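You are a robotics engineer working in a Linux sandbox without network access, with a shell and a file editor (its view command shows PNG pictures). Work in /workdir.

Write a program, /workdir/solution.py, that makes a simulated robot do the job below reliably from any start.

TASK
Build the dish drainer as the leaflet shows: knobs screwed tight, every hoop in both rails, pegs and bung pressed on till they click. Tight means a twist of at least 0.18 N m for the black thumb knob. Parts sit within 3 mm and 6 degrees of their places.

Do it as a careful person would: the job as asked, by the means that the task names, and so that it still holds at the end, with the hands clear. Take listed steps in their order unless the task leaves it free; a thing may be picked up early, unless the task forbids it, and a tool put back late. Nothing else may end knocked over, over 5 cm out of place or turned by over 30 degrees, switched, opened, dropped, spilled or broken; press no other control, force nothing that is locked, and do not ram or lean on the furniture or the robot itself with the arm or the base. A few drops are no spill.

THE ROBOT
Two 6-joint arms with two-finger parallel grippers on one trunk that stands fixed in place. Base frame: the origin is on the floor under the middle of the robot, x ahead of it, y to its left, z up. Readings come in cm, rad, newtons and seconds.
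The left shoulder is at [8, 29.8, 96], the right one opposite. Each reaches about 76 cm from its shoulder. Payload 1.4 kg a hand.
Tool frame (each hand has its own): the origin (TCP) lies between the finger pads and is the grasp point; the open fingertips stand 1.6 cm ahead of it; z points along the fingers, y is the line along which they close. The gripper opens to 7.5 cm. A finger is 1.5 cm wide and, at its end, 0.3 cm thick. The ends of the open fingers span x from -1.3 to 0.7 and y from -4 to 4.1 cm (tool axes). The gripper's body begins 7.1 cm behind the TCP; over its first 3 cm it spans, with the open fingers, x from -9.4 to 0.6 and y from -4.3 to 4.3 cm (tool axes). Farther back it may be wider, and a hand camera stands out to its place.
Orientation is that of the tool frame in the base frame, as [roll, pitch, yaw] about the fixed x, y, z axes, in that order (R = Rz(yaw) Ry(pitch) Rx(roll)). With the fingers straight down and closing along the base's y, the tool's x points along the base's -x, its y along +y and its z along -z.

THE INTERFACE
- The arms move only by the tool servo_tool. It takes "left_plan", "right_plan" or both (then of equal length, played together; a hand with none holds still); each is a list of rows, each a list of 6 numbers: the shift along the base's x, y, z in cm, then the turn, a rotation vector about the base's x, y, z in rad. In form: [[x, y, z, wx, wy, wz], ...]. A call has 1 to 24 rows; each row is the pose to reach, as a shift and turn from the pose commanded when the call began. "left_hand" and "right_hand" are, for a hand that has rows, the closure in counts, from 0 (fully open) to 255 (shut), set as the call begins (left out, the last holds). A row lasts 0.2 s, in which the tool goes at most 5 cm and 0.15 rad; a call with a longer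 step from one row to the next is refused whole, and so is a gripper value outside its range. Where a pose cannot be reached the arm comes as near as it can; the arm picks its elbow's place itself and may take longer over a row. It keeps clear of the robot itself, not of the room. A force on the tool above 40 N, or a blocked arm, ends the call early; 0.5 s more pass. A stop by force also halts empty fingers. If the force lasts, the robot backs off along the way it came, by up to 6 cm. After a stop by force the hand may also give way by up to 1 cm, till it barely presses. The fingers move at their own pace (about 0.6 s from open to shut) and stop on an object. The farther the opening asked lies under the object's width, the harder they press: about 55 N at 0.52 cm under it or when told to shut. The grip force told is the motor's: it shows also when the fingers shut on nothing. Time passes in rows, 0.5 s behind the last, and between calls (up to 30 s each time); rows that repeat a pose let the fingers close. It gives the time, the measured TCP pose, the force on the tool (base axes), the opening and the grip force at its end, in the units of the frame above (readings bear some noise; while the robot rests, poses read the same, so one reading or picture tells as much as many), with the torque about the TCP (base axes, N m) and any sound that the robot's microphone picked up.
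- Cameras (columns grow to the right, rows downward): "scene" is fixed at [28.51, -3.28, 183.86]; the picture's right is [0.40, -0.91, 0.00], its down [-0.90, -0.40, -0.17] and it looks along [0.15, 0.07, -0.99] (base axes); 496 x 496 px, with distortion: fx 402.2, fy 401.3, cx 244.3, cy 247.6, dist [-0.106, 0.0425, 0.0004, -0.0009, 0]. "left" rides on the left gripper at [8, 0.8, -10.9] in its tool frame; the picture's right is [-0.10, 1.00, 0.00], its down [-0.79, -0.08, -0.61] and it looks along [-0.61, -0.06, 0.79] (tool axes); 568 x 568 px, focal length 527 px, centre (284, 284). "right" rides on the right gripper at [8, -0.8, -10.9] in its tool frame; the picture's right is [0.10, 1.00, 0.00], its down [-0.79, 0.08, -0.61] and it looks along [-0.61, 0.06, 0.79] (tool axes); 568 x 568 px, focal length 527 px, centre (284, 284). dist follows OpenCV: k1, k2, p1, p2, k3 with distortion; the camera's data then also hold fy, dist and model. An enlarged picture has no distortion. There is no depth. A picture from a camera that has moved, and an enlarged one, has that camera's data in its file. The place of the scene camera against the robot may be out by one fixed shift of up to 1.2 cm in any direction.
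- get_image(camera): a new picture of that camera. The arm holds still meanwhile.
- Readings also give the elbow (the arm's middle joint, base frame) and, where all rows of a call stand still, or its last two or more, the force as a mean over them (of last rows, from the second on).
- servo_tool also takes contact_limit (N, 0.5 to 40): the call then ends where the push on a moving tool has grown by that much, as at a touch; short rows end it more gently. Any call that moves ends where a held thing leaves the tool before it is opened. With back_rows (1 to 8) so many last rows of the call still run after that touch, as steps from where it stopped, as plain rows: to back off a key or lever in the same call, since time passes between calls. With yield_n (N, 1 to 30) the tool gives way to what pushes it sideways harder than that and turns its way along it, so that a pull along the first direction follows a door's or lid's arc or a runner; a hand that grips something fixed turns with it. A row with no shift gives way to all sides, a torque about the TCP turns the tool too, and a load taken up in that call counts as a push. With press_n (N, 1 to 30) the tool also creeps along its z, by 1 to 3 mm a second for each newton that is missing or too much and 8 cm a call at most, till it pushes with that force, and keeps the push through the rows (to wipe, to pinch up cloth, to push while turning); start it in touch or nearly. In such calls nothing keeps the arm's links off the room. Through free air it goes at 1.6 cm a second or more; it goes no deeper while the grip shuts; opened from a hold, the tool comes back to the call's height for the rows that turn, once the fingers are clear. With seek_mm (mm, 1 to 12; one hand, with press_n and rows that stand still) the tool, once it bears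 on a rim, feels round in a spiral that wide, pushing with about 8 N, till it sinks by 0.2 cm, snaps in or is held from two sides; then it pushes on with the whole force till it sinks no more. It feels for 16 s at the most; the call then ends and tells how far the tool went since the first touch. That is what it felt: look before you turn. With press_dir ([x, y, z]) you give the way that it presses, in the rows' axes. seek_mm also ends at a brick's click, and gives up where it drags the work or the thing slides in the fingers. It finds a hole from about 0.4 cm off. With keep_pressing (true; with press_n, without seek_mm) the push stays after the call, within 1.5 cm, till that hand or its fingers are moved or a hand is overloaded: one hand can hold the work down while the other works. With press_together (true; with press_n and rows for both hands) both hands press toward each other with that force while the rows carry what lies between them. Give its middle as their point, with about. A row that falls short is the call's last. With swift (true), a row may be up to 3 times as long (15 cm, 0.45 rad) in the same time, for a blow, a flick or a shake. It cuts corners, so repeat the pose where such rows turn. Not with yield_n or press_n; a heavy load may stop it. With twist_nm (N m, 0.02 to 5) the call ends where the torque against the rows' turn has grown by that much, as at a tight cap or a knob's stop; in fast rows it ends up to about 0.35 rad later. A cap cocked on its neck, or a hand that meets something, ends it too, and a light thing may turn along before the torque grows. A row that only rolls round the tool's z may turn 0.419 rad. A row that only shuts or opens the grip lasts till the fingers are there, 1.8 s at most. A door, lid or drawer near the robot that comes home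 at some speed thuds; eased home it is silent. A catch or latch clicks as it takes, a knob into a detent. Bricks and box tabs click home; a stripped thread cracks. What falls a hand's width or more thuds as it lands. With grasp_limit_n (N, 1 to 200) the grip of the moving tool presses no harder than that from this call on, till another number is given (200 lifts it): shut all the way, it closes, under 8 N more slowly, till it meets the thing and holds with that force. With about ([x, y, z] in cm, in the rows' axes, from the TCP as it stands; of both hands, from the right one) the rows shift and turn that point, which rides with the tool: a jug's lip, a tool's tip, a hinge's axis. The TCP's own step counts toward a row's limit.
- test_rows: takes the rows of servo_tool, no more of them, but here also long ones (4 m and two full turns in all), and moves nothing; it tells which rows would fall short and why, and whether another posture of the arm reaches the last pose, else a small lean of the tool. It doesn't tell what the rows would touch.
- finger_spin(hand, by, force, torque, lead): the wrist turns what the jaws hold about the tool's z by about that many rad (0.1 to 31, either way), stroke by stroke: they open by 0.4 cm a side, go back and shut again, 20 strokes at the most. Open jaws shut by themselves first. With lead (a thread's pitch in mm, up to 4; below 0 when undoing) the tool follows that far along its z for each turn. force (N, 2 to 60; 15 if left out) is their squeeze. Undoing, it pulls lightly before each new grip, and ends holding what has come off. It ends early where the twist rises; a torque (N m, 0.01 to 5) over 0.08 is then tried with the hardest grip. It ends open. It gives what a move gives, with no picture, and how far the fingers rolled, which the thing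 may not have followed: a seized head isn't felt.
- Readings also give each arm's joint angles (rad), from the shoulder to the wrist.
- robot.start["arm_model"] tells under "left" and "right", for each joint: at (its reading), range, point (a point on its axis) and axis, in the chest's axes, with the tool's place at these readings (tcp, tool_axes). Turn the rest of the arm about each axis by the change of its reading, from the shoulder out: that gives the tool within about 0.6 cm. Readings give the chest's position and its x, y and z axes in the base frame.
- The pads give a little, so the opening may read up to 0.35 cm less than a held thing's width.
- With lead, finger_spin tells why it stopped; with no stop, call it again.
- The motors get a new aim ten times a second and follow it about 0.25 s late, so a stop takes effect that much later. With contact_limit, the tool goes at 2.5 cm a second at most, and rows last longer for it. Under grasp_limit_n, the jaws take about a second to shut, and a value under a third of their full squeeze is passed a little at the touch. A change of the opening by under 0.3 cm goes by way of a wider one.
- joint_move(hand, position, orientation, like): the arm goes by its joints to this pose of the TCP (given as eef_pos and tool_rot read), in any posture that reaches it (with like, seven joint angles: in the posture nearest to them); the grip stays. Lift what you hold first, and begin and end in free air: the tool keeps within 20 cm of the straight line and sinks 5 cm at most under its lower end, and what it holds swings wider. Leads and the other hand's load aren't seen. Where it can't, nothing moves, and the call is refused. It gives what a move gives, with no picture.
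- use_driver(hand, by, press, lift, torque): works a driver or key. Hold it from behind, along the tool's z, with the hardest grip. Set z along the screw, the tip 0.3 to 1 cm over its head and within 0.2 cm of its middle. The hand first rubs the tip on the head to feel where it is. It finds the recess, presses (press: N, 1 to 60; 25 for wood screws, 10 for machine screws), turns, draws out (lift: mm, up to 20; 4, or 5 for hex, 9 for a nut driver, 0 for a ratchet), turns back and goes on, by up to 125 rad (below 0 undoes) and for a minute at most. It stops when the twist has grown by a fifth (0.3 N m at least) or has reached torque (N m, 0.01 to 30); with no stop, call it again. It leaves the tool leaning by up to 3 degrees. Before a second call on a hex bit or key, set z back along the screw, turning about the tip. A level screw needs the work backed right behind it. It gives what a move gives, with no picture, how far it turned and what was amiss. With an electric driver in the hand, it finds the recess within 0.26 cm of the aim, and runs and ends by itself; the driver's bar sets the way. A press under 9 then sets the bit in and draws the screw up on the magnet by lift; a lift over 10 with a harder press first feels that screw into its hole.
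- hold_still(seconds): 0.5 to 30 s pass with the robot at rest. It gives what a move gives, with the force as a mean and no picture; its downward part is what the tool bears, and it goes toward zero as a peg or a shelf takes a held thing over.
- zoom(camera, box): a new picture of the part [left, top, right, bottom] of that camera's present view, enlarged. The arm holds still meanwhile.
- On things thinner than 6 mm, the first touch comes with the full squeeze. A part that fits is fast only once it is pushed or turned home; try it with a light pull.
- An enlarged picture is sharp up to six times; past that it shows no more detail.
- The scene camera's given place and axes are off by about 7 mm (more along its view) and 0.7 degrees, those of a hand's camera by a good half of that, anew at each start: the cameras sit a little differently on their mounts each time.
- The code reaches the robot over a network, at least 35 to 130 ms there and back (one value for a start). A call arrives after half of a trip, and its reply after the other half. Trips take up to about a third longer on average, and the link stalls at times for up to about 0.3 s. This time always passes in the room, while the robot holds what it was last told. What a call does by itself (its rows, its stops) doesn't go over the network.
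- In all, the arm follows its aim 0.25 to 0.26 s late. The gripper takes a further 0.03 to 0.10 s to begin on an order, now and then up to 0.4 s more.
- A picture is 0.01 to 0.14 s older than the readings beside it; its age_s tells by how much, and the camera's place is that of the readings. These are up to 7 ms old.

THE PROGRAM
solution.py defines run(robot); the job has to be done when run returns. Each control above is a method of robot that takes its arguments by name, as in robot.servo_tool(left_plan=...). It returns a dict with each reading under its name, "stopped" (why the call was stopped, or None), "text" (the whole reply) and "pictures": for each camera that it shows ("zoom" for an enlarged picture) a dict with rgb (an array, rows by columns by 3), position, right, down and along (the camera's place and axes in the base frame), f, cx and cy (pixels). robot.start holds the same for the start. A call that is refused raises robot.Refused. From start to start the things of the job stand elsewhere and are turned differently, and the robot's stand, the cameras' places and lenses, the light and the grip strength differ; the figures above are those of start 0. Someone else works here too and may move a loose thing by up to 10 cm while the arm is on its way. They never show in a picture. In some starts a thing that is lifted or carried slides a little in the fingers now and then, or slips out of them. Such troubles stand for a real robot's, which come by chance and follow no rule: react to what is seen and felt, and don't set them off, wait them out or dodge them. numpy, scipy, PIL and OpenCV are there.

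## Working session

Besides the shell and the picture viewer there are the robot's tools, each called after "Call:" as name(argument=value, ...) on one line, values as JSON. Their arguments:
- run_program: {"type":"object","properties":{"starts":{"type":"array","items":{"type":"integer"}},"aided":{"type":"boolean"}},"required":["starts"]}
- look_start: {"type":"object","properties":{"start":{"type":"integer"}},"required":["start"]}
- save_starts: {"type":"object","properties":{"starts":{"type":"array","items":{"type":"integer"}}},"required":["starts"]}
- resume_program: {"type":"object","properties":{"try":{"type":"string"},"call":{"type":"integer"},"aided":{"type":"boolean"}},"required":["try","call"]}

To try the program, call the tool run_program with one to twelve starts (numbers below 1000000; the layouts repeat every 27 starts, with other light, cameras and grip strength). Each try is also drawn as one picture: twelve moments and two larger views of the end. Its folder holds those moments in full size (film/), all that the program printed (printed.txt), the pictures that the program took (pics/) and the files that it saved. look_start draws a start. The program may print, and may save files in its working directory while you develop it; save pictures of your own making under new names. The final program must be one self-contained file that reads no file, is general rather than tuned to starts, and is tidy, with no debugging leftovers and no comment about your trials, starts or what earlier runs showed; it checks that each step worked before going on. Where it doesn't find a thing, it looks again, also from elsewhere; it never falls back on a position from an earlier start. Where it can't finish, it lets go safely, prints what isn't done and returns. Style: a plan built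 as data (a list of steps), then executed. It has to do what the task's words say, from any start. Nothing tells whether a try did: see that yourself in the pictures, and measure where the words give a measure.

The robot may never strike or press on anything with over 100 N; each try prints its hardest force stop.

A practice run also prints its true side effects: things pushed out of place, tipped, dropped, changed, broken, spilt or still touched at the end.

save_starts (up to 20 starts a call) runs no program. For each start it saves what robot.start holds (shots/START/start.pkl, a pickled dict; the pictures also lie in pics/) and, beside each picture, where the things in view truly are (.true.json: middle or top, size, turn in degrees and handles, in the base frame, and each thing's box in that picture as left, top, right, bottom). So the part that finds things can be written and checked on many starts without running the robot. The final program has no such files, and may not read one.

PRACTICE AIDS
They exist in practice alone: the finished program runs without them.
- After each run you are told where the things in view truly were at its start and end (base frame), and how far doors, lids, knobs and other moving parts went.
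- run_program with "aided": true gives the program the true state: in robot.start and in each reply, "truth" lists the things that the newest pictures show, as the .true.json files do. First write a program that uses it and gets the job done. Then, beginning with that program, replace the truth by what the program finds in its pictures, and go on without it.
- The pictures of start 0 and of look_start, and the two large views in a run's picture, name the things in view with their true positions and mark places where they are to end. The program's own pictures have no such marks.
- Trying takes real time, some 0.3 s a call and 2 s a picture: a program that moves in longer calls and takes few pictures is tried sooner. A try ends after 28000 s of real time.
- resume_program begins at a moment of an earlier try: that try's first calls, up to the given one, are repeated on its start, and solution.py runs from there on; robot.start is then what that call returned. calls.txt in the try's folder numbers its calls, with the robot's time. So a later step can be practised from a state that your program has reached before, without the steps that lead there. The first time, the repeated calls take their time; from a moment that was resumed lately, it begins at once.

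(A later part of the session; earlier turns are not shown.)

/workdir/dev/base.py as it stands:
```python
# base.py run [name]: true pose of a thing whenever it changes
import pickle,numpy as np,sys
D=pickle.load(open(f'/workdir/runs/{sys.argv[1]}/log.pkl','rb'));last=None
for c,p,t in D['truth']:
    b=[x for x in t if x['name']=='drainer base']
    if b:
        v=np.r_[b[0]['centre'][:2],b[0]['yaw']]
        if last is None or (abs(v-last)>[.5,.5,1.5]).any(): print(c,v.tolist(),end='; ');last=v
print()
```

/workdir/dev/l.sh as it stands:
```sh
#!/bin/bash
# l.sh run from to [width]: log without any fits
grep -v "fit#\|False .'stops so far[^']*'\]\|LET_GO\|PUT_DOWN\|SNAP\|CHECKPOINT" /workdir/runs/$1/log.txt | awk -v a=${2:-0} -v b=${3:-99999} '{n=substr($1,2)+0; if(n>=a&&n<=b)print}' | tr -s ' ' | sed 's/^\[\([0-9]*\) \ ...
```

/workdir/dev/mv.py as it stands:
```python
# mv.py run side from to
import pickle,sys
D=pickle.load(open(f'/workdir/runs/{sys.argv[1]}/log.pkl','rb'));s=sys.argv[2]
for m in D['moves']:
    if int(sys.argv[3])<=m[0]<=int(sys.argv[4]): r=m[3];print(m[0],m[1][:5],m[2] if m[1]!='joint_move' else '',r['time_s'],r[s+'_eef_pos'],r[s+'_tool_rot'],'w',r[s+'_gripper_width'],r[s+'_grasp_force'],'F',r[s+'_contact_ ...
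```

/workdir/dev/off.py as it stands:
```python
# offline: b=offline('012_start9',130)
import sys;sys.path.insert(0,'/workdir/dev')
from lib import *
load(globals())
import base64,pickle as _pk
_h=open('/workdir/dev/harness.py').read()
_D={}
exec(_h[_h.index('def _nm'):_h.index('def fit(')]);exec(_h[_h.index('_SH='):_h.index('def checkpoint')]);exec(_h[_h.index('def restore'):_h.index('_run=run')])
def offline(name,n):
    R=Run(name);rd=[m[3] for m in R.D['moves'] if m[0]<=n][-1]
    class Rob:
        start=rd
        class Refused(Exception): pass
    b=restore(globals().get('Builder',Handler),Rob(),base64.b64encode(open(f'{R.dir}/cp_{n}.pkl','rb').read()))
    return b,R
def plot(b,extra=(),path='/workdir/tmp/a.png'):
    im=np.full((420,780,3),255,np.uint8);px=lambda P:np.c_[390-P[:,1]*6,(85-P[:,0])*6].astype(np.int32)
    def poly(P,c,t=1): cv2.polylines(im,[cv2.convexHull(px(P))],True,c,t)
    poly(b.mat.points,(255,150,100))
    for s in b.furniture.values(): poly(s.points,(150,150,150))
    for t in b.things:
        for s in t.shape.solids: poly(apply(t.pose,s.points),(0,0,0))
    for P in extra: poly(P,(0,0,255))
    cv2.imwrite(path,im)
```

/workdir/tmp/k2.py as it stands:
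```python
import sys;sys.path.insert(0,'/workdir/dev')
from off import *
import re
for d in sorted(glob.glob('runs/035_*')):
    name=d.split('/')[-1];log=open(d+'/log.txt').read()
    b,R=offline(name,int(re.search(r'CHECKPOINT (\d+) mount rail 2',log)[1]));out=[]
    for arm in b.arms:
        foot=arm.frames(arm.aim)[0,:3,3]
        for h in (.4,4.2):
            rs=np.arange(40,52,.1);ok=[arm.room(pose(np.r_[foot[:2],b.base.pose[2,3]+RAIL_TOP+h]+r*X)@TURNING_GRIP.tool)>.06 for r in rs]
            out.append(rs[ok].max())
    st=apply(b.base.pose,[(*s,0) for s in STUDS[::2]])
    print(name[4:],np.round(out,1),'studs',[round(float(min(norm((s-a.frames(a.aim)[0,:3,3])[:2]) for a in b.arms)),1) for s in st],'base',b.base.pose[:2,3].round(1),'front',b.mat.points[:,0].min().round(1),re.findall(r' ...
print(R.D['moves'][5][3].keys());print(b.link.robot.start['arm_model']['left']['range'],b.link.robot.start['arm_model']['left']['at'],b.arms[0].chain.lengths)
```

```bash
cd /workdir && cat src/e_bench.py
```

```text
# ---------------------------------------------------------------- the bench

MAT_THICKNESS = 0.7
HIGHEST_TABLE = 77.0
TALLEST = 11.5
TRUNK = {"platform": block((-30, 16.5), (-45, 45), (0, 90)), "shoulders": block((-30, 12.5), (-37, 37), (0, 101))}
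BERTH = block((-15, 36), (-12.5, 12.5), (0, 140))
STOCK = {STAND: 1, RAIL: 2, DIVIDER: 1, PEG: 3, BUNG: 1, CUP: 1, KNOB: 4}


class Match(namedtuple("Match", "likeness pose view count support leaning", defaults=(1000, 0.0, False))):
    """Matches in one view are ranked by how many edges speak for them."""

    @property
    def evidence(self):
        return (self.likeness - 0.35 - 0.06 * self.leaning) * self.count

    @property
    def upright(self):
        return self.pose[2, 2] > 0.99

    def __lt__(self, other):
        return self.evidence < other.evidence

    def __gt__(self, other):
        return self.evidence > other.evidence


class Thing:
    """A shape on the table, and the poses of the tool that failed to grip it.

    It is sure once it has been seen from close by.
    """

    def __init__(self, shape, T):
        self.shape, self.pose, self.origin = shape, T, T
        self.mounted = self.finished = self.leaning = False
        self.sure = shape is HOOP
        self.misses = []

    @property
    def middle(self):
        return apply(self.pose, self.shape.middle)


@lru_cache(maxsize=64)
def whole_hand(opening):
    return Shape(hand_shape(opening).solids + [WRIST, CAMERA])


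def arm_bodies(arm, tool):
    return whole_hand(OPEN).bodies(tool, 2.0) + [(LINK, T, 1.0) for T in arm.frames(tool)[1:3]]


class Bench:
    """What is known of the table, and how the arms get about over it."""

    def __init__(self, robot):
        self.link = Link(robot)
        self.arms = [Arm(self.link, side) for side in ("left", "right")]
        self.at_work = None
        self.things, self.refuted = [], []
        self.furniture = dict(TRUNK)
        self.lots = np.random.default_rng(0)
        self.table = HIGHEST_TABLE
        self.mat = self.mat_yaw = self.area = self.base = self.stand = None
        self.scene_error = np.eye(4)
        self.scene_balance = np.ones(3)
        self.whole_scene = None

    def gap(self, shape, T, ignore=(), enough=3.0):
        """The least room between a shape and what is on and round the table."""
        skin = apply(T, shape.skin)
        low, high = skin.min(0) - enough, skin.max(0) + enough
        least = min([enough] + [solid.distance(skin).min() for solid in self.furniture.values()
                                if not solid.beyond(low, high)])
        for thing in self.things:
            at = thing.pose[:3, 3]
            if least > 0 and thing not in ignore and norm(at - np.clip(at, low, high)) < thing.shape.radius:
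                relative = inv(T) @ thing.pose
                least = shape.distance(apply(relative, thing.shape.skin), least)
                if least < 1.0:
                    least = thing.shape.distance(apply(inv(relative), shape.corners), least)
        return least

    def floor_gap(self, shape, T, margin=0.0):
        if self.mat is None:
            return np.inf
        skin = apply(T, shape.skin)
        return (skin - self.on_ground(skin, margin))[:, 2].min()

    def wrist_gap(self, arm, tool):
        """The room round an arm's wrist, and between its end and where the other arm waits."""
        wrist = arm.frames(tool)[3]
        y = sum(other.chain.foot[1] + other.errors[FOOT][1] for other in self.arms if other is not arm)
        points = np.r_[apply(tool, whole_hand(OPEN).corners), apply(wrist, WRIST_MOTORS.corners)]
        return min(BERTH.distance(points - y * Y).min(), self.gap(WRIST_MOTORS, wrist, [arm.held]),
                   self.floor_gap(WRIST_MOTORS, wrist))

    def arm_gap(self, arm, tool):
        moving = [(whole_hand(round(arm.opening, 1)), tool)]
        if arm.held:
            moving.append((arm.held.shape, tool @ arm.hold))
        gaps = [min(self.gap(*each, [arm.held]), self.floor_gap(*each)) for each in moving]
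        return min(self.wrist_gap(arm, tool), *gaps)

    def routes(self, arm, start, goal, detours):
        """Ways between two poses: over ever greater heights or, as detours, drawn by lot."""
        def lifted(tool, height):
            q = arm.angles(raised(tool, max(height - tool[2, 3], 0)))
            limits = arm.chain.limits + [0.06, -0.06]
            return np.clip(np.clip(q, *limits.T), *(limits.T + arm.errors[OFFSETS]))

        for rise in self.lots.uniform(6, 28, 100) if detours else (0, 3, 6, 10, 14, 20, 28):
            height = min(start[2, 3], goal[2, 3]) + rise
            first, last = (lifted(pose(self.lots.normal(0, 3 * detours, 3)) @ end, height) for end in (start, goal))
            middle = [np.where(self.lots.random(6) < 0.5, first, last)] if detours else []
            corners, poses = [arm.angles(start), first, *middle, last, arm.angles(goal)], []
            for a, b in zip(corners, corners[1:]):
                count = int((abs(b - a) / [0.07, 0.08, 0.1, 0.1, 0.1, 0.12]).max()) + 1
                poses += [arm.placed(q) for q in np.linspace(a, b, count + 1)[1:]]
            yield poses

    def travel(self, arm, goal, rest=3):
        """Goes to a pose by the lowest way that is clear."""
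        def tightness(poses):
            """Less than the usual room will do only next to a tight start or goal."""
            total = 0
            for tool in poses:
                wish = min([2.5] + [gap + 0.3 * norm(change(end, tool) * [1, 1, 1, 8, 8, 8]) for end, gap in ends])
                gap = self.arm_gap(arm, tool) + 0.3
                if gap < min(wish, 0.8):
                    return np.inf
                total += max(wish - gap, 0)
            return total

        ends = [(end, self.arm_gap(arm, end)) for end in (arm.aim, goal)]
        least, best = np.inf, None
        for detours in (False, True):
            for poses in self.routes(arm, arm.aim, goal, detours):
                if least and (cost := tightness(poses)) < least:
                    least, best = cost, poses
            if best:
                arm.play(best, rest)
                return
        raise Trouble(f"the {arm.side} arm has no clear way")

    def home(self, arm, yaw):
        return pose(arm.chain.foot + arm.errors[FOOT], rot(Z * yaw * DEG)) @ pose((16, 0, 8), downward(0, 20))

    def choose_home(self, arm):
        """Lets an arm wait turned outward if it would hide the table from the fixed camera."""
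        eye = np.array(self.link.robot.start["pictures"]["scene"]["position"])
        table = grid(np.array([55, 0, HIGHEST_TABLE]), 15, 30, 3)
        yaws = np.sign(arm.chain.foot[1]) * np.arange(0, 121, 20)
        arm.waiting_yaw = min(yaws, key=lambda yaw: abs(yaw) / 1500
                              + hidden(eye, table, arm_bodies(arm, self.home(arm, yaw))).mean())

    def park(self, arm):
        home = self.home(arm, arm.waiting_yaw)
        if norm(change(arm.aim, home)) > 0.5:
            self.travel(arm, home, rest=0)

    def scene_view(self, points=None):
        """An enlarged picture from the fixed camera, of some points or of all it sees."""
        size = len(self.link.robot.start["pictures"]["scene"]["rgb"])
        box = [0, 0, size, size] if points is None else self.whole_scene.box_round(points)
        picture = self.link.picture("scene", box)
        bodies = [body for arm in self.arms for body in arm_bodies(arm, arm.tool)]
        return View(picture, self.scene_error @ camera_of(picture), bodies, self.scene_balance)

    def base_in(self, view):
        """The best fit of the base, anywhere in reach, and the enlarged view that confirms it."""
        def merit(found):
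            return found.support * min(found.count, 60)

        places = np.array(list(itertools.product(range(30, 80), range(-35, 35), (70, 75, 80))), float)
        stances = [turn(Z * yaw * DEG) for yaw in range(0, 360, 5)]
        rough = max((fit(BASE, T, [view], (1, 1, 3, 0.7, 0.7, 3))
                     for T in search(BASE, view, stances, places, 0.7, 12)), key=merit).pose
        view = self.scene_view(apply(rough, circle(HALF_LENGTH + 4, 0)))
        return max((fit(BASE, rough @ turn(Z * yaw), [view], (0.6, 0.6, 1.5, 0.5, 0.5, 1))
                    for yaw in (0, np.pi)), key=merit), view

    def find_base(self):
        self.whole_scene = self.scene_view()
        for points in (None, *(circle(30, HIGHEST_TABLE, 52, y) for y in (0, 20, -20))):
            found, view = self.base_in(self.whole_scene if points is None else self.scene_view(points))
            if found.support > 0.35 and found.count > 60:
                break
        else:
            raise Trouble("the base is not to be seen")
        self.scene_balance = self.scene_balance * view.whitening(apply(found.pose, WHITE_FLOOR))
        level = turn(swing(found.pose[:3, 2], Z), found.pose[:3, 3])
        self.scene_error = level @ self.scene_error
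        self.base = Thing(BASE, level @ found.pose)
        self.things = [self.base]
        self.whole_scene = self.scene_view()
        x, _, z = self.base.pose[:3, 3]
        self.furniture["leaflet"] = block((x + 14, 150), (-150, 150), (0, z + 35))

    def viewpoints(self, arm, targets, distance, count, lean=1.0):
        """Clear poses, drawn by lot, from which the hand camera faces one of the targets."""
        found = []
        for _ in range(40 * count):
            axes = downward(*self.lots.uniform((-110, -30, -30), (110, 40, 30)) * lean)
            target = targets[self.lots.integers(len(targets))]
            tool = pose(target - axes @ apply(arm.mount, distance * unit(Z - 0.15 * Y)), axes)
            if arm.room(tool) > 0.15 and self.arm_gap(arm, tool) > 2.5:
                found.append(tool)
            if len(found) == count:
                break
        return found

    def calibrate(self, arm):
        """Finds the errors of an arm's readings by looking at the base from many sides."""
        base, used = self.base.pose, [np.zeros(6)]
        arm.sightings = []
        for k in range(20):
            first = len(used) == 1
            targets = apply(base, [(0, 0, 0)] if first else [(0, y, 0) for y in (-13, -8, 0, 8, 13)])
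            options = self.viewpoints(arm, targets, 42 if first else (34, 38, 31)[k % 3], 25, 0.4 if first else 1)
            if not options:
                continue
            tool = max(options, key=lambda T: norm((arm.angles(T) - used) * [2, 1, 1, 1, 2, 1], axis=1).min())
            arm.set_opening((OPEN, 2.5, 5.0, 1.0)[k % 4])
            self.travel(arm, tool)
            picture = self.link.picture(arm.side)
            in_hand = View(picture, arm.mount)
            found = fit(hand_shape(round(arm.opening, 2)), np.eye(4), [in_hand],
                        np.full(6, 0.3 if first else 0.08), frame=pose(in_hand.eye))
            if found.support > 0.5:
                arm.note(None, inv(found.pose) @ in_hand.camera, found.information, 0.05)
                arm.calibrate()
            view = arm.view(picture)
            doubt = np.array([1, 1, 1, 2, 2, 2]) * max(1.2 - 0.2 * len(used), 0.3)
            guesses = [base]
            if len(used) < 4:
                places = base[:3, 3] + list(itertools.product(range(-10, 11), range(-10, 11), (-4, -2, 0, 2, 4)))
                stances = [pose(rotation=rot(Z * yaw * DEG) @ base[:3, :3]) for yaw in range(-9, 10, 3)]
                guesses += search(BASE, view, stances, places, 0.7)
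            fits = [fit(BASE, T, [view], doubt, frame=pose(view.eye)) for T in guesses]
            fits = [fit(BASE, found.pose, [view], doubt / 2, frame=pose(view.eye)) for found in fits]
            found = max(fits, key=lambda found: (found.support - 0.2) * found.count)
            if found.support > 0.45:
                arm.note(arm.reading, base @ inv(found.pose) @ view.camera, found.information, 0.06)
                used.append(arm.angles(tool))
                if first:
                    arm.balance = arm.balance * view.whitening(apply(found.pose, WHITE_FLOOR))
                if (arm.calibrate() < 6)[[s[0] is not None for s in arm.sightings]].sum() >= 12:
                    break
        else:
            raise Trouble(f"the {arm.side} arm could not be calibrated")
        arm.set_opening(OPEN)

    def load(self, carrier):
        """The base or the hoop stand, followed by all that it carries."""
        if carrier is self.base:
            return [carrier] + [thing for thing in self.things if thing.mounted]
        return [carrier] + [hoop for hoop in self.all_of(HOOP) if abs((inv(carrier.pose) @ hoop.pose)[0, 3]) < 2]

    def shift_load(self, carrier, T):
        """Takes a new pose for a carrier, and moves what it carries along."""
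        motion = T @ inv(carrier.pose)
        for thing in self.load(carrier):
            thing.pose = motion @ thing.pose

    def level(self, carrier):
        T = carrier.pose
        self.shift_load(carrier, pose([*T[:2, 3], self.table + MAT_THICKNESS], rot(Z * math.atan2(T[1, 0], T[0, 0]))))

    def assembly(self, members):
        """Things as one shape with the pose of the first, and the bodies that may hide them."""
        shape = Assembly([(thing.shape, inv(members[0].pose) @ thing.pose) for thing in members])
        return shape, self.bodies(*members)

    def landmarks(self, carrier):
        """The things by which a carrier is known in a picture."""
        return [thing for thing in self.load(carrier)
                if not thing.mounted or thing.shape is RAIL or (thing.finished and thing.shape not in (HOOP, DIVIDER))]

    def refind(self, carrier, view):
        """Looks for the base or the stand anywhere near its last place; tells whether it was there."""
        self.level(carrier)
        shape, bodies = self.assembly(self.landmarks(carrier))
        T = carrier.pose
        stances = [pose(rotation=rot(Z * yaw * DEG) @ T[:3, :3]) for yaw in range(-24, 25, 2)]
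        fits = [fit(shape, guess, [view], (0.5, 0.5, 0.15, 0.2, 0.2, 1.5), bodies)
                for guess in [T] + search(shape, view, stances, grid(T[:3, 3], 12, 12, 0.6), 0.5, 8)]
        found = max(fits, key=lambda found: (found.support - 0.35) * found.count)
        if found.support > 0.45:
            self.shift_load(carrier, found.pose)
            self.level(carrier)
        return found.support > 0.45

    def find_fixture(self, shape, places, rotation=np.eye(3)):
        view = self.whole_scene
        stances = [pose(rotation=rot(Z * yaw * DEG) @ rotation) for yaw in range(-30, 31, 2)]
        fits = [fit(shape, T, [view], (1, 1, 1e-3, 1e-3, 1e-3, 2)) for T in search(shape, view, stances, places, 0.8)]
        return max(fits, key=lambda found: found.support)

    def find_mat(self):
        """Takes the table, and the walls round it, from where the mat lies."""
        base = self.base.pose
        found = self.find_fixture(MAT, grid(base[:3, 3], 20, 25, 1.0), base[:3, :3])
        if found.support < 0.4:
            raise Trouble("the mat is not to be seen")
        self.table = base[2, 3] - MAT_THICKNESS
        self.mat, self.mat_yaw = Solid(apply(found.pose, MAT.solids[0].points)), rotvec(found.pose)[2]
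        (near, right, _), (far, left, _) = self.mat.points.min(0), self.mat.points.max(0)
        self.furniture["wall"] = block((-50, 150), (right - 99, right - 17.5), (0, 200))
        self.area = np.array([(near - 4, right - 18), (far + 18, left + 17.5)])

    def find_leaflet(self):
        behind = np.r_[self.mat.points[:, 0].max() + 9, self.mat.middle[1], self.table]
        found = self.find_fixture(LEAFLET, grid(behind, 10, 40, 1.0))
        if found.support > 0.4:
            self.furniture["leaflet"] = Solid(apply(found.pose, LEAFLET.solids[0].points))

    def inside_mat(self, points):
        return -self.mat.distance(np.c_[points[:, :2], np.full(len(points), self.table - 20)])

    def on_ground(self, points, margin=0.0):
        """The points brought down onto the table, the base or the mat, which is taken wider by a margin."""
        z = self.table + MAT_THICKNESS * (self.inside_mat(points) > -margin)
        in_base = (abs(apply(inv(self.base.pose), points)[:, :2]) < (HALF_WIDTH, HALF_LENGTH)).all(1)
        return np.c_[points[:, :2], np.where(in_base, self.base.pose[2, 3] + FLOOR, z)]

    def bodies(self, *but, margin=0.15):
        return [(self.furniture["leaflet"], np.eye(4), 0.5)] + [
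            body for thing in self.things if thing not in but
            for body in thing.shape.bodies(thing.pose, -0.15 if thing is self.base else margin)]

    def in_sight(self, view, points, bodies):
        return view.shows(points) & ~hidden(view.eye, points, view.hidden_by + bodies)

    def match(self, part, guess, view, bodies, slack, lean=0.02):
        """Fits a part to a view; the likeness, from 0 to 1, counts outline and colour.

        Shifting or turning may move the part's sides by slack, and tilting by lean.
        """
        if self.in_sight(view, apply(guess, part.inner), bodies).mean() < 0.2:
            return Match(0.0, guess, view)
        turns = np.array([lean, lean, slack]) / np.sqrt(guess[:3, :3] ** 2 @ part.leverage ** 2) / DEG
        found = fit(part, guess, [view], (slack, slack, min(slack, 0.3), *turns), bodies,
                    pose(apply(guess, part.middle)))
        seen = self.in_sight(view, apply(found.pose, part.inner), bodies).mean()
        swatch = apply(found.pose, part.swatch)
        swatch = swatch[self.in_sight(view, swatch, bodies)]
        coloured = view.has_colour(part.colour, swatch).sum() / max(len(swatch), 1)
        likeness = min(found.support, 1.3 * found.lengthwise)
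        likeness *= min(coloured / 0.85, 1) * min(seen / 0.45, 0.8 + 0.2 * seen)
        usual = guess[2, :3] @ part.rests[0][2, :3] > 0.8
        return Match(likeness * (1.0 if usual else 0.95), found.pose, view, found.count, found.support)

    def spot(self, part, view, places, bodies, keep=4, lean=0.02):
        """The best matches for a part at rest on one of the places."""
        places = self.on_ground(places)
        places = places[((places[:, :2] > self.area[0]) & (places[:, :2] < self.area[1])).all(1)]
        middles = [places + apply(rest, part.swatch.mean(0)) for rest in part.rests]
        places = places[np.any([view.has_colour(part.colour, middle) for middle in middles], axis=0)]
        places = places[self.in_sight(view, places + apply(part.rests[0], part.middle), bodies)]
        if not len(places) or part is HOOP:
            return []
        slack = 0.3 + part.radius / 80
        guesses = [guess for k, rest in enumerate(part.rests)
                   for guess in search(part, view, part.stances(rest, 2 * slack), places, slack, 2 if k else keep)]
        return [self.match(part, guess, view, bodies, slack, lean) for guess in guesses]

    def all_of(self, part):
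        return [thing for thing in self.things if thing.shape is part]

    def missing(self):
        return [part for part, count in STOCK.items() if len(self.all_of(part)) < count]

    def vacant(self, part, T, but=None):
        """Whether a part could be there without passing through a known thing, or being one."""
        if any(thing is not but and not thing.sure and norm(thing.middle - apply(T, part.middle)) < 3.5
               for thing in self.all_of(part)):
            return False
        inner = apply(T, part.inner)
        inside = [solid.distance(apply(inv(at), inner)) < 0 for solid, at, _ in self.bodies(but)]
        within = [solid.distance(apply(inv(T) @ thing.pose, thing.shape.skin)).min()
                  for thing in self.things if thing is not but for solid in part.solids]
        return np.any(inside, axis=0).mean() < 0.15 and min(within) > -0.9

    def agreement(self, part, matches):
        """How well two views from different places, and no earlier close look, speak for a part."""
        best = max(matches)
        second = max((m.likeness for m in matches if norm(m.view.eye - best.view.eye) > 8), default=0)
        middle = apply(best.pose, part.middle)
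        doubts = sum(thing.shape is part and norm(thing.middle - middle) < 1.5 for thing in self.refuted)
        return min(best.likeness, second + 0.1) - 0.1 * doubts

    def take_stock(self, views, leads):
        """Adds the missing things that views from two places agree on.

        Rails have to wait for the hoop stand, whose sides look like them.
        """
        places = grid(np.r_[self.area.mean(0), self.table], *np.ptp(self.area, axis=0) / 2, 0.5)
        for part in STOCK:
            if part not in self.missing():
                continue
            bodies, bar = self.bodies(), max(0.74 - 0.012 * len(views), 0.72 * part.usual_likeness, 0.45)
            for matches in leads[part]:
                matches.append(self.match(part, max(matches).pose, views[-1], bodies, 0.4, 0.2))
            for new in self.spot(part, views[-1], places, bodies, 3 + 2 * STOCK[part], 0.2):
                if new.likeness > 0.4 and self.vacant(part, new.pose):
                    earlier = [self.match(part, new.pose, view, bodies, 0.4, 0.2) for view in views[:-1]]
                    leads[part].append([new] + earlier)
            if part is RAIL and not self.stand:
                continue
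            for matches in sorted(leads[part], key=lambda lead: -self.agreement(part, lead)):
                T = max(matches, key=lambda m: m.likeness - norm(m.view.eye - m.pose[:3, 3]) / 300).pose
                if self.agreement(part, matches) > bar and part in self.missing() and self.vacant(part, T):
                    self.things.append(Thing(part, T))
                    if part is STAND:
                        self.stand = self.things[-1]
                        self.things += [Thing(HOOP, T @ slot) for slot in STAND_SLOTS]

    def sweep(self):
        """Views of the table, first from the fixed camera, then by hand wherever least was seen."""
        cells = grid(np.r_[self.area.mean(0), self.table + 2], *np.ptp(self.area, axis=0) / 2, 3.0)
        cells = cells[self.furniture["leaflet"].distance(cells) > 0]
        weights = 1 / (1 + (np.maximum(-self.inside_mat(cells), 0) / 6) ** 2)
        tiles = list(grid(np.r_[self.mat.middle[:2] + [4, 0], self.table], 14, 42, 28))
        for thing in self.refuted[-1:]:
            weights += 3 * (norm(cells - thing.middle, axis=1) < 14)
            tiles.insert(0, thing.middle)
        for middle in tiles:
            yield self.scene_view(middle + circle(24, 3))
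        while True:
            options = []
            for arm in self.arms:
                targets = self.lots.choice(cells, 40, p=weights / weights.sum())
                for tool in self.viewpoints(arm, targets, self.lots.uniform(32, 44), 12):
                    blank = arm.foresight(tool)
                    shown = blank.shows(cells, 30) & self.in_sight(blank, cells, self.bodies())
                    options.append((shown * np.minimum(48 / norm(cells - blank.eye, axis=1), 1) ** 3, arm, tool))
            shown, arm, tool = max(options, key=lambda option: option[0] @ weights)
            weights = weights * (1 - 0.8 * shown)
            self.call_on(arm)
            self.travel(arm, tool)
            yield arm.look()

    def survey(self):
        """Looks round until nothing is missing, or until what was found deserves a closer look first."""
        self.call_on(None)
        views, leads, known = [], {part: [] for part in STOCK}, len(self.things)
        for view in itertools.islice(self.sweep(), 30):
            views.append(view)
            self.take_stock(views, leads)
            view.cues.clear()
            if not self.missing() or len(views) >= 16 and len(self.things) > known:
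                return
        raise Trouble(f"a {self.missing()[0].name} is not to be found")

    @contextlib.contextmanager
    def keeping_high(self):
        """Keeps the hands above anything that may stand on the table."""
        self.furniture["unseen"] = block((18, 150), (-150, 150), (0, self.table + TALLEST))
        try:
            yield
        finally:
            del self.furniture["unseen"]

    def call_on(self, arm):
        """Gets every other arm out of the way, first the one that has been at work."""
        for other in sorted(self.arms, key=lambda other: other is not self.at_work):
            if other is not arm:
                self.park(other)
        self.at_work = arm
```

```bash
cd /workdir && python dev/mv.py 035_start136 left 243 253; python dev/mv.py 035_start151 right 321 329;  python dev/mv.py 035_start137 right 256 264; python tmp/k2.py | head -12; for r in 136 151 137 144; do python dev/base.py 035_start$r; done
```

```text
243 servo {} 596.2 [47.38, 11.66, 78.38] [-3.14, -0.033, 1.541] w 2.36 0.0 F [0.1, -0.4, 3.2]  
244 servo {} 598.0 [47.46, 11.6, 77.4] [-3.14, -0.033, 1.541] w 2.36 0.0 F [-0.7, 0.1, 3.4]  
245 servo {'left_hand': 255} 599.2 [47.63, 11.65, 77.41] [3.136, -0.032, 1.536] w 0.4 52.1 F [7.7, -5.4, 4.7]  
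246 servo {} 604.6 [35.75, 13.02, 77.2] [3.056, -0.037, 1.501] w 0.43 52.0 F [13.5, -2.5, 5.0]  
247 servo {} 607.0 [31.45, 13.5, 77.23] [3.058, -0.037, 1.501] w 0.43 51.8 F [11.8, -2.6, 5.3]  
248 servo {} 608.7 [31.31, 13.54, 77.16] [3.063, -0.044, 1.499] w 0.4 51.7 F [14.0, -4.4, 7.6]  
249 servo {} 610.3 [31.2, 13.58, 77.14] [3.063, -0.04, 1.499] w 0.4 52.2 F [16.6, -4.2, 10.2]  
250 servo {} 611.9 [31.06, 13.61, 77.03] [3.072, -0.047, 1.496] w 0.37 52.0 F [19.0, -4.3, 13.9]  
251 servo {} 614.8 [31.66, 13.34, 77.31] [3.042, -0.038, 1.506] w 0.43 52.2 F [3.8, -3.4, 9.2]  
252 servo {'left_hand': 187} 616.0 [31.3, 13.51, 77.16] [3.056, -0.044, 1.503] w 2.01 0.1 F [-0.8, 1.3, 3.5]  
253 servo {} 617.4 [31.45, 13.45, 81.4] [3.057, -0.044, 1.501] w 2.01 0.0 F [0.6, -0.6, -4.2]  
321 servo {} 752.7 [42.43, -4.66, 77.11] [3.115, 0.009, -1.566] w 2.36 0.0 F [-0.2, 0.5, 1.6]  
322 servo {'right_hand': 255} 753.9 [42.6, -4.63, 77.11] [3.122, 0.011, -1.559] w 0.38 57.2 F [1.4, 2.0, 3.4]  
323 servo {} 759.4 [32.24, -8.02, 76.86] [-3.093, 0.035, -1.523] w 0.42 57.3 F [12.7, 4.9, 6.2]  
324 servo {} 761.3 [32.12, -8.07, 76.79] [-3.086, 0.026, -1.52] w 0.44 57.2 F [14.6, 6.4, 9.7]  
325 servo {} 763.0 [32.07, -8.13, 76.75] [-3.089, 0.021, -1.52] w 0.44 57.1 F [15.5, 6.6, 11.9]  
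326 servo {} 764.6 [31.94, -8.17, 76.69] [-3.089, 0.015, -1.518] w 0.45 57.4 F [18.7, 8.0, 14.8]  
327 servo {} 767.8 [32.32, -7.73, 76.98] [-3.072, 0.028, -1.531] w 0.44 57.5 F [3.8, 0.5, 4.5]  
328 servo {'right_hand': 187} 769.0 [32.02, -7.99, 76.84] [-3.079, 0.021, -1.529] w 2.03 0.0 F [0.9, -0.1, 1.6]  
329 servo {} 770.4 [32.12, -7.81, 80.93] [-3.08, 0.019, -1.525] w 2.03 0.1 F [0.9, 0.4, -4.1]  
256 servo {} 606.2 [51.38, -2.69, 78.4] [-3.112, -0.286, 1.567] w 2.46 0.0 F [-0.9, 0.2, 2.7]  
257 servo {} 608.0 [51.38, -2.77, 77.48] [-3.11, -0.286, 1.564] w 2.46 0.2 F [-1.3, -0.5, 2.5]  
258 servo {'right_hand': 255} 609.2 [51.38, -2.74, 77.43] [-3.11, -0.29, 1.557] w 0.38 51.1 F [8.1, 2.3, 3.4]  
259 servo {} 614.6 [39.53, -8.76, 77.24] [-3.128, -0.328, 1.529] w 0.38 50.8 F [10.8, 6.4, -0.5]  
260 servo {} 617.7 [33.44, -11.78, 77.27] [-3.114, -0.326, 1.518] w 0.38 51.2 F [8.8, 5.4, 0.7]  
261 servo {} 619.1 [33.15, -11.95, 77.11] [-3.103, -0.321, 1.515] w 0.38 51.0 F [9.7, 6.2, 1.5]  
262 servo {} 621.2 [33.65, -11.65, 77.37] [-3.122, -0.337, 1.518] w 0.38 51.0 F [1.2, 1.0, 0.9]  
263 servo {'right_hand': 187} 622.4 [33.34, -11.81, 77.26] [-3.108, -0.332, 1.512] w 1.99 0.1 F [-0.7, 0.5, 1.6]  
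264 servo {} 623.7 [33.38, -11.78, 81.6] [-3.11, -0.332, 1.513] w 1.99 0.1 F [1.2, 0.1, -3.2]  
start135 [47.5 46.8 47.7 47. ] studs [38.9, 45.5] base [40.4 12.5] front 32.6 ['-18.   1.   0.']
start136 [47.5 46.7 47.6 46.9] studs [40.7, 46.5] base [41.2 13.3] front 32.6 ['-18.   2.   0.']
start137 [47.6 46.9 47.6 46.9] studs [47.3, 46.2] base [45.2 -7.7] front 37.7 ['-18. -10.   0.']
start138 [47.7 46.9 47.7 47. ] studs [40.1, 46.0] base [41.  14.3] front 33.5 ['-18.   3.   0.']
start140 [47.6 46.9 47.6 46.9] studs [40.1, 43.8] base [39.4 -1.8] front 28.3 ['-14.  -2.   0.']
start142 [47.5 46.8 47.7 47. ] studs [44.1, 45.7] base [41.2 -4.4] front 27.1 ['-14.  -8.   0.', '-3. -1.  0.', '-1. -2.  0.']
start143 [47.6 46.8 47.6 46.9] studs [42.3, 45.4] base [41.3 -2.8] front 33.7 ['-18.  -2.   0.', '-1. -3.  0.']
start144 [47.6 46.8 47.6 46.8] studs [41.7, 44.6] base [39.9  1.8] front 27.7 ['-14.  -2.   0.']
start145 [47.6 46.8 47.7 46.9] studs [40.7, 46.0] base [42.3 11.6] front 28.3 ['-11.   2.   0.', '-3.  0.  0.']
start146 [47.6 46.9 47.7 46.9] studs [38.4, 44.5] base [37.1  1.7] front 28.8 ['-17.  -4.   0.']
start148 [47.5 46.7 47.7 46.9] studs [41.9, 44.7] base [40.5 -1.5] front 30.1 ['-16.  -7.   0.']
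start151 [47.7 46.9 47.6 46.8] studs [45.5, 45.8] base [42.1 -4. ] front 27.4 ['-12.  -4.   0.']
5 [57.0, 11.0, -90.0]; 256 [41.1, 12.5, -92.0]; 635 [41.3, 12.5, -90.0]; 780 [39.6, 8.5, -49.0]; 788 [38.9, 33.7, -128.0]; 
5 [52.1, -1.0, -90.0]; 332 [42.1, -4.0, -89.0]; 570 [42.7, -3.9, -90.0]; 
5 [60.9, 3.4, -90.0]; 268 [43.7, -6.2, -93.0]; 395 [44.3, -6.4, -94.0]; 473 [44.8, -6.6, -96.0]; 768 [45.4, -6.1, -97.0]; 
5 [51.9, 4.3, -90.0]; 258 [39.8, 2.4, -95.0]; 428 [40.5, 2.2, -96.0]; 559 [41.2, 2.6, -98.0]; 626 [41.8, 2.7, -97.0]; 
```

```bash
cd /workdir && sh dev/l.sh 035_start144 455 476 330; grep -h "REPLY" runs/03[345]_*/log.txt | grep -i short | cut -c1-330 | head -20
```

```text
463 p118 sight [0.26 0.26 4.11] hold [-0.13 -0. -0.05 0.01 -2.14 -0.] F [-1.2 -0.3 -0.7] -0.06 
465 p119 sight [0.16 0.02 2.31] hold [-0.14 0. -0.05 0.01 -2.15 -0.] F [-1.9 -1.1 3.] 0.0 
467 p119 ready [0.05 -0.01 1.5]
468 p119 enter True [-0.07 0.08 0.58] hold [-0.14 0. -0.05 0.01 -2.15 -0.] F [-1.9 -0.3 9.7] 0.0 
469 p119 turn {'twist_nm': 0.25} False M [0.39 0.39 0.08] F [-2.7 0.9 7.] lag 2.0 j6 1.225
469 p119 REGRIP left 
471 p119 REPLY servo_tool False ['left hand out of reach, approached as far as the arm can: row 3 (row 3: joint 6 at its end (1 is at the shoulder); short by 0.2 cm and 0.297 rad)']
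471 p119 TROUBLE in regrip the left arm was stopped: out of reach
471 p119 RECOVER
475 p119 CHECK_PLACE BASE@[40.68 1.67 74.39] T0
[513 p131 1026s] REPLY servo_tool False ["left hand out of reach, approached as far as the arm can: row 1 (row 1: the arm can't take that pose from this posture; short by 0.0 cm and 0.052 rad)"]
[772 p181 1644s] REPLY servo_tool False ['right hand out of reach, approached as far as the arm can: row 1 (row 1: joint 6 at its end (1 is at the shoulder); short by 0.5 cm and 0.035 rad)']
[427 p114 905s] REPLY servo_tool False ["left hand out of reach, approached as far as the arm can: row 1 (row 1: the arm can't take that pose from this posture; short by 0.0 cm and 0.052 rad)"]
[551 p139 1134s] REPLY servo_tool False ["left hand out of reach, approached as far as the arm can: row 1 (row 1: the arm can't take that pose from this posture; short by 0.0 cm and 0.052 rad)"]
[709 p170 1462s] REPLY servo_tool False ["left hand out of reach, approached as far as the arm can: row 1 (row 1: the arm can't take that pose from this posture; short by 0.0 cm and 0.052 rad)"]
[651 p152 1390s] REPLY servo_tool False ["right hand out of reach, approached as far as the arm can: row 1 (row 1: the arm can't take that pose from this posture; short by 0.0 cm and 0.052 rad)"]
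[738 p168 1574s] REPLY servo_tool False ["right hand out of reach, approached as far as the arm can: row 1 (row 1: the arm can't take that pose from this posture; short by 0.0 cm and 0.052 rad)"]
[519 p130 1018s] REPLY servo_tool False ["left hand out of reach, approached as far as the arm can: row 1 (row 1: the arm can't take that pose from this posture; short by 0.0 cm and 0.052 rad)"]
[471 p119 1064s] REPLY servo_tool False ['left hand out of reach, approached as far as the arm can: row 3 (row 3: joint 6 at its end (1 is at the shoulder); short by 0.2 cm and 0.297 rad)']
[513 p147 1076s] REPLY servo_tool False ["left hand out of reach, approached as far as the arm can: row 1 (row 1: the arm can't take that pose from this posture; short by 0.0 cm and 0.052 rad)"]
[644 p174 1310s] REPLY servo_tool False ["left hand out of reach, approached as far as the arm can: row 1 (row 1: the arm can't take that pose from this posture; short by 0.0 cm and 0.052 rad)"]
```

```bash
cd /workdir && sh dev/l.sh 035_start137 1219 1330 190 | head -70; cat runs/035_start137/printed.txt; cat dev/why.py
```

```text
1219 p276 INSPECT hoop@[48.17 5.36 75.55] T1 v300
1219 p276 -> [0. 0.01 -0.08 1.42 0.26 0.38]
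1219 p276 ===== mount cup 1
1219 p276 EXAMINE cup@[74.7 -26.93 74.64] T13
1226 p278 SET_ASIDE cup@[74.76 -27.23 74.46] T13 
1226 p278 -> False
1226 p278 EXAMINE divider@[62.61 -29.95 74.69] T1
1228 p279 SET_ASIDE divider@[62.88 -29.79 74.73] T0 
1228 p279 GRASP divider@[62.88 -29.79 74.73] T0 move(right c=3.6 g=1.25 z0=[0.58 0.2 -0.79] to [46.5 -33. 74.82] x1=[-0.73 -0.31 -0.61])
1241 p282 -> True
1241 p282 EXAMINE cup@[74.76 -27.23 74.46] T13
1246 p284 SET_ASIDE cup@[74.79 -26.91 74.44] T13 
1246 p284 -> False
1246 p284 RECOVER
1246 p284 CHECK_PLACE BASE@[46.72 -7.48 74.82] T0
1249 p285 EXAMINE cup@[74.79 -26.91 74.44] T13
1253 p287 SET_ASIDE cup@[74.76 -26.88 74.51] T13 
1253 p287 -> False
1253 p287 RECOVER
1253 p287 CHECK_PLACE BASE@[46.59 -7.52 74.82] T0
1256 p288 EXAMINE cup@[74.76 -26.88 74.51] T13
1260 p290 SET_ASIDE cup@[75.03 -27.19 74.47] T11 
1260 p290 GRASP cup@[75.03 -27.19 74.47] T11 move(right c=6.6 g=2.25 z0=[0.82 0.14 -0.55] to [42. -43.5 74.12] x1=[-0.37 -0.1 -0.92])
1274 p293 -> True
1274 p293 EXAMINE cup@[41.96 -43.62 74.04] T0
1277 p294 GRASP cup@[41.95 -43.21 74.12] T0 move(right c=2.8 g=0.25 z0=[0.12 -0.05 -0.99] to [49.8 -22.68 75.44] x1=[-0.98 -0.13 -0.13])
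1287 p297 sight [0.03 -0.06 4.41] hold [-0.24 0.01 0.23 -0.02 -0.68 0.] F [-0.2 0. 2.] 0.01 
1289 p298 sight [-0.1 -0.07 2.52] hold [-0.29 0.02 0.24 -0.04 -0.99 0.01] F [-0.7 -0.7 2.] -0.03 
1291 p298 ready [-0.02 -0.02 1.66]
1293 p298 enter True [0.08 -0.01 0.23] hold [-0.29 0.02 0.24 -0.04 -0.99 0.01] F [-0.4 -0.8 1.9] 0.01 
1295 p299 sight [0.06 -0.04 0.15] hold [-0.26 0.02 0.24 -0.06 -0.85 0.01] F [-0.9 -0.8 2.] 0.0 
1298 p300 INSPECT cup@[49.76 -22.58 75.55] T0 v324
1298 p300 -> [-0. -0.02 -0.06 -0.05 0.12 0.01]
1298 p300 ===== mount divider 1
1298 p300 EXAMINE divider@[46.06 -33.17 74.72] T1
1301 p301 GRASP divider@[46.2 -32.9 74.73] T0 move(right c=8.0 g=0.50 z0=[0.24 -0.1 -0.97] to [49.71 -22.57 75.64] x1=[-0.93 -0.25 -0.26])
1311 p304 sight [0.36 0.23 11.08] hold [-0.08 0.05 0.12 -0.25 0.06 0.07] F [-3.5 -0.3 -0.6] -0.04 
1313 p305 sight [-0.34 -0.03 8.7] hold [-0.07 0.04 0.12 -0.25 0.08 0.07] F [8.3 1.2 1.4] -0.02 
1315 p305 ready [-0.03 -0.06 8.29]
1317 p305 enter True [0.02 -0.03 6.46] hold [-0.07 0.04 0.12 -0.25 0.08 0.07] F [0.8 0.4 2.] -0.06 
1319 p306 sight [0.02 -0.04 0.17] hold [-0.07 0.04 0.12 -0.25 0.08 0.07] F [-0.3 0.7 2.8] -0.04 
1322 p307 INSPECT divider@[49.68 -22.67 75.73] T0 v331
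1322 p307 -> [0.01 -0.01 0.02 0.46 0.27 -0.17]
1322 p307 ===== mount peg 1
1322 p307 EXAMINE peg@[39.96 -32.84 74.81] T1
1325 p308 GRASP peg@[40. -33.08 74.79] T0 move(right c=2.9 g=0.25 z0=[0.13 -0. -0.99] to [45.14 -18.2 75.44] x1=[-0.79 -0.6 -0.13])
bring the base within reach: the knob has moved
mount knob 1: the knob does not get tight
mount cup 1: the cup cannot be gripped where it lies
mount cup 1: the cup cannot be gripped where it lies
The dish drainer is built.
calls 1429 pics 336 sim 2684.8 real 2930 cpu 292
# why(b, thing): the reasons for which each grip fails
def why(b,thing,arms=None,grips=None):
    from collections import Counter
    part=thing.shape;gap=b.floor_gap(part,thing.pose)
    starts=part.alike(raised(thing.pose,-max(gap,-0.4) if gap<0.3 else 0))
    for arm in arms or b.arms:
        C=Counter();best={}
        for grip in grips or part.grips:
            hand=whole_hand(round(grip.width+1,1))
            for T in starts:
                tool=T@grip.tool
                if tool[2,2]>-.25: continue
                tests=[('room',lambda:arm.room(tool)-.06),('room up',lambda:arm.room(raised(tool,HOVER))-.06),('floor',lambda:b.floor_gap(hand,tool)-.1),('gap',lambda:b.gap(hand,tool,(),.3)-.25),('gap up',lambda:min(b.gap(hand,backed(tool,h),()) for h in (0,1.5,3,HOVER))-.25),('wrist',lambda:min(b.wrist_gap(arm,raised(tool,h)) for h in (0,HOVER))-1)]
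                for n,f in tests:
                    v=f()
                    if v<=0: break
                else: n='ok'
                C[n]+=1
                if v>best.get(n,(-99,))[0]: best[n]=(round(v,2),grip.pitch,tool[:3,2].round(2),tool[:3,0].round(2))
        print(arm.side,dict(C))
        for k,v in best.items(): print('   ',k,v)

def mocked(name):
    class Rob:
        start=_pk.load(open(f'/workdir/shots/{name.split("_")[0]}/start.pkl','rb'))
        class Refused(Exception): pass
    return restore(Builder,Rob(),base64.b64encode(open(f'/workdir/tmp/mock/{name}/end.pkl','rb').read()))
def desc(t): return f"{t.shape.name}@{t.middle.round(1)} z{t.pose[:3,2].round(2)}"
```

```bash
cd /workdir && cat dev/off.py | head -40; sed -n 95,242p src/c_parts.py
```

```text
# offline: b=offline('012_start9',130)
import sys;sys.path.insert(0,'/workdir/dev')
from lib import *
load(globals())
import base64,pickle as _pk
_h=open('/workdir/dev/harness.py').read()
_D={}
exec(_h[_h.index('def _nm'):_h.index('def fit(')]);exec(_h[_h.index('_SH='):_h.index('def checkpoint')]);exec(_h[_h.index('def restore'):_h.index('_run=run')])
def offline(name,n):
    R=Run(name);rd=[m[3] for m in R.D['moves'] if m[0]<=n][-1]
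    class Rob:
        start=rd
        class Refused(Exception): pass
    b=restore(globals().get('Builder',Handler),Rob(),base64.b64encode(open(f'{R.dir}/cp_{n}.pkl','rb').read()))
    return b,R
def plot(b,extra=(),path='/workdir/tmp/a.png'):
    im=np.full((420,780,3),255,np.uint8);px=lambda P:np.c_[390-P[:,1]*6,(85-P[:,0])*6].astype(np.int32)
    def poly(P,c,t=1): cv2.polylines(im,[cv2.convexHull(px(P))],True,c,t)
    poly(b.mat.points,(255,150,100))
    for s in b.furniture.values(): poly(s.points,(150,150,150))
    for t in b.things:
        for s in t.shape.solids: poly(apply(t.pose,s.points),(0,0,0))
    for P in extra: poly(P,(0,0,255))
    cv2.imwrite(path,im)
    fingers = [Solid([(x, side * (opening / 2 + y), z) for z, *s in piece for x in s[:2] for y in s[2:]])
               for side in (1, -1) for piece in (FINGER[:3], FINGER[2:])]
    return Shape(fingers + [PALM], [Edge(f.points, "dark", merges=True) for f in fingers])


class Assembly:
    """Shapes that are fixed to each other, given as (shape, pose)."""

    def __init__(self, members):
        self.members = members

    def visible_edges(self, T, view, bodies):
        found = []
        for shape, at in self.members:
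            others = [body for other, there in self.members if there is not at
                      for body in other.bodies(T @ there, -0.03)]
            found.append(shape.visible_edges(T @ at, view, others + list(bodies)))
        return [np.concatenate(column) for column in zip(*found)]


ROUND = 24
FINGERTIP = FINGER[0][0]


class Grip(namedtuple("Grip", "tool point width pitch cost")):
    """Where the tool stands to a part that it holds at a point."""

    @property
    def release(self):
        """The opening at which the fingers are clear of the part."""
        return max(self.width + 1.0, 2.2)


def pinches(point, width, depth, cost=0.0, yaw=0, roll=0):
    """Grips on a point of a part, all round the closing line; the tips pass it by depth."""
    return [Grip(pose(point, downward(yaw, pitch, roll)) @ pose(Z * (depth - FINGERTIP)),
                 np.array(point, float), width, pitch, cost + abs(pitch) / 30)
            for pitch in np.arange(-180, 180, 7.5)]


class Part(Shape):
    """A loose thing. It stands along z as it is mounted, and looks the same in so many turns.

    rests are the rotation vectors, in degrees, by which it can lie on a table, and
    leans those from which it settles into the nearest rest when it is let go.
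    It shows its colour all over, or else at the points of the swatch.
    """

    def __init__(self, name, colour, turns, rests, grips, solids, edges=(), cue=None, leans=(), swatch=None):
        super().__init__(solids, edges, cue)
        self.name, self.colour, self.turns = name, colour, turns
        self.grips = [grip for grip in grips
                      if hand_shape(round(grip.width + 0.4, 1)).distance(apply(inv(grip.tool), self.skin), 1.0) > 0.08]
        self.points = np.vstack([solid.points for solid in solids])
        self.middle = (self.points.min(0) + self.points.max(0)) / 2
        self.inner = np.vstack([0.75 * s.skin(s.radius / 3) + 0.25 * s.middle for s in solids])
        self.swatch = self.inner if swatch is None else swatch
        self.usual_likeness = {None: 0.55, "steel": 0.55, "wood": 0.62}.get(colour, 0.8)
        arms = self.inner - self.middle
        self.leverage = np.array([norm(np.cross(arms, axis), axis=1).mean() for axis in (X, Y, Z)])
        self.rests = [self.standing(rot(np.multiply(rest, DEG))) for rest in rests]
        self.leans = [rot(lean * DEG) for lean in leans]
        self.ups = np.array([each[2, :3] for rest in self.rests for each in self.alike(rest)])

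    def standing(self, rotation):
        """The pose with this rotation that lies on z = 0, its middle over the origin."""
        return pose([*-(rotation @ self.middle)[:2], -(self.points @ rotation[2]).min()], rotation)

    def settled(self, T):
        """The pose in which the part comes to rest when it is let go on level ground."""
        up = self.ups[np.argmax(self.ups @ T[2, :3])]
        ground = [*apply(T, self.middle)[:2], apply(T, self.points)[:, 2].min()]
        return pose(ground) @ self.standing(rot(swing(T[:3, :3] @ up, Z)) @ T[:3, :3])

    def releases(self, rest):
        """The rotations in which the part can be let go so that it comes to a rest."""
        return [rest[:3, :3]] + [lean for lean in self.leans
                                 if np.isclose(self.settled(pose(rotation=lean))[2, 2], rest[2, 2], atol=1e-3)]

    def alike(self, T, most=ROUND):
        """Poses in which the part looks as it does in the given one."""
        count = min(self.turns, most)
        return [T @ turn(Z * 2 * np.pi * k / count) for k in range(count)]

    def stances(self, rest, step):
        """A way of lying, turned in steps that move its ends by about step."""
        turns = self.turns if abs(rest[2, 2]) > 0.99 else 1
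        extent = norm(apply(rest, self.points)[:, :2], axis=1).max()
        count = 1 if turns == ROUND else int(2 * np.pi * extent / step / turns) + 1
        return [turn(Z * 2 * np.pi * k / count / turns) @ rest for k in range(count)]


def wire(a, b, radius):
    along = pose(a, rot(swing(Z, b - a)))
    return Solid(*(apply(along, np.r_[circle(radius, 0, count=n), circle(radius, norm(b - a), count=n)])
                   for n in (24, 8)))


def hoop_solids():
    side = np.array([(5, 0, 0)] + [(2.8 + 2.2 * np.cos(a), 0, 7.8 + 2.2 * np.sin(a))
                                   for a in np.linspace(0, np.pi / 2, 5)])
    line = np.r_[side, side[::-1] * [-1, 1, 1]]
    return [wire(a, b, 0.26) for a, b in zip(line, line[1:])]


def fin(turned):
    return Solid(apply(turn(Z * turned), [(x, y, z) for half, z in ((2.1, 0), (2.49, 0.4), (2.49, 7.2))
                                          for x in (half, -half) for y in (0.14, -0.14)]))


RAIL_PINCHES = ([(x, 1.1, 0.65, abs(x) / 2) for x in (0, -3, 3, -8, 8, -11.5, 11.5)]
                + [(x, 1.6, 0.65, 2 + abs(x) / 2) for x in (0, -3, 3)] + [(0, 1.65, 0.35, 4)])
RAIL = Part("rail", "wood", 2, [0 * X, 90 * X],
            [grip for x, z, depth, cost in RAIL_PINCHES for grip in pinches((x, 0, z), 2.4, depth, cost)]
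            + [grip for x in (0, -3, 3, -10, 10) for grip in pinches((x, -0.7, 1), 2.0, 0.45, 2 + abs(x) / 2, roll=90)],
            [Solid(list(itertools.product(np.linspace(-12.8, 12.8, 9), (-1.2, 1.2), (0, 2))))],
            [Edge(circle(0.3, 2, x), "dark", Z) for x in (-11.5, *HOOP_HOLES, 11.5)], "wood",
            [-36 * X, -40 * X, -44 * X])
KNOB = Part("knob", "black", ROUND, [0 * Y, 87 * Y, 180 * Y],
            pinches(1.15 * Z, 2.7, 0.7) + pinches(0.95 * Z, 2.7, 0.35, 2) + pinches(1.35 * Z, 2.7, 0.35, 3),
            [lathe([(0.98, 0.4), (1.36, 0.65), (1.36, 1.63), (1.21, 1.8)]), lathe([(0.98, 0), (0.98, 0.5)])],
            [Edge(circle(0.35, 0), "dark", -Z)], "dark", np.outer([8, 16, 24, 32, 95, 103], Y))
BUNG = Part("bung", "red", ROUND, [0 * Y, 62 * Y, 90 * Y, 180 * Y],
            pinches(1.55 * Z, 2.6, 0.35) + pinches(1.15 * Z, 2.6, 0.35, 2),
            [lathe([(1.3, 0.86), (1.3, 1.8), (1.14, 2.0)]), lathe([(0.77, 0), (0.93, 0.16), (0.93, 0.96)])],
            cue="red", leans=np.outer([8, 16, 24, 30, 97, 104], Y))
HOOP = Part("hoop", None, 2, [90 * X],
            [grip for roll in (22, -22, 34, -34, 46, -46)
             for grip in pinches((0, 0, 10), 0.5, 1.0, (abs(roll) - 22) / 12, roll=roll)],
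            hoop_solids(), cue="any")
CUP = Part("cup", "steel", ROUND, [0 * Y, 90 * Y], pinches(6.6 * Z, 5.8, 1.4), [lathe([(2.9, 0), (2.9, 8)])],
           [Edge(circle(2.9, 8), "grey", Z), Edge(circle(2.68, 8), "dark", Z)], "any", swatch=circle(1.7, 7.8))
DIVIDER = Part("divider", "teal", 4, [0 * Y, 63.64 * (X + Y)],
               [grip for yaw in (0, 22.5, 45, 67.5) for grip in pinches(8.9 * Z, 1.4, 0.6, yaw=yaw)],
               [fin(0), fin(np.pi / 2), lathe([(0.69, 7), (0.69, 9.65), (0.54, 9.8)])], cue="teal")
PEG = Part("peg", "teal", ROUND, [0 * Y, 95 * Y],
           pinches(7.5 * Z, 1.4, 1.4) + pinches(6 * Z, 1.46, 0.4, 2) + pinches(3 * Z, 1.53, 0.35, 5),
           [lathe([(0.784, 1.5), (0.678, 8.83), (0.43, 9.4)]), lathe([(1.474, 0), (1.474, 0.54), (0.784, 1.7)])],
           cue="teal")
STAND = Part("hoop stand", "wood", 2, [0 * X], [],
             [block((x - 1.05, x + 1.05), (-13.8, 13.8), (0.3, 2.6)) for x in (-5, 5)]
             + [block((-6.2, 6.2), (-13.8, 13.8), (0, 0.4))], cue="wood")
STAND_SLOTS = [pose((0, y, 0.4)) for y in (-11.5, -6.9, -2.3, 2.3, 6.9, 11.5)]
SHEET = np.array([(x, y, z) for x, z in ((0, 0.2), (15, 26.3)) for y in np.linspace(-21, 21, 9)])
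LEAFLET = Shape([Solid(np.r_[SHEET, SHEET * [1, 1, 0]])], [Edge(SHEET, "light")])
MAT = Shape([block((-18.1, 18.1), (-41.1, 41.1), (-40, 0))], [Edge(rounded(18.1, 41.1, 2.5, 0), "blue")])
```

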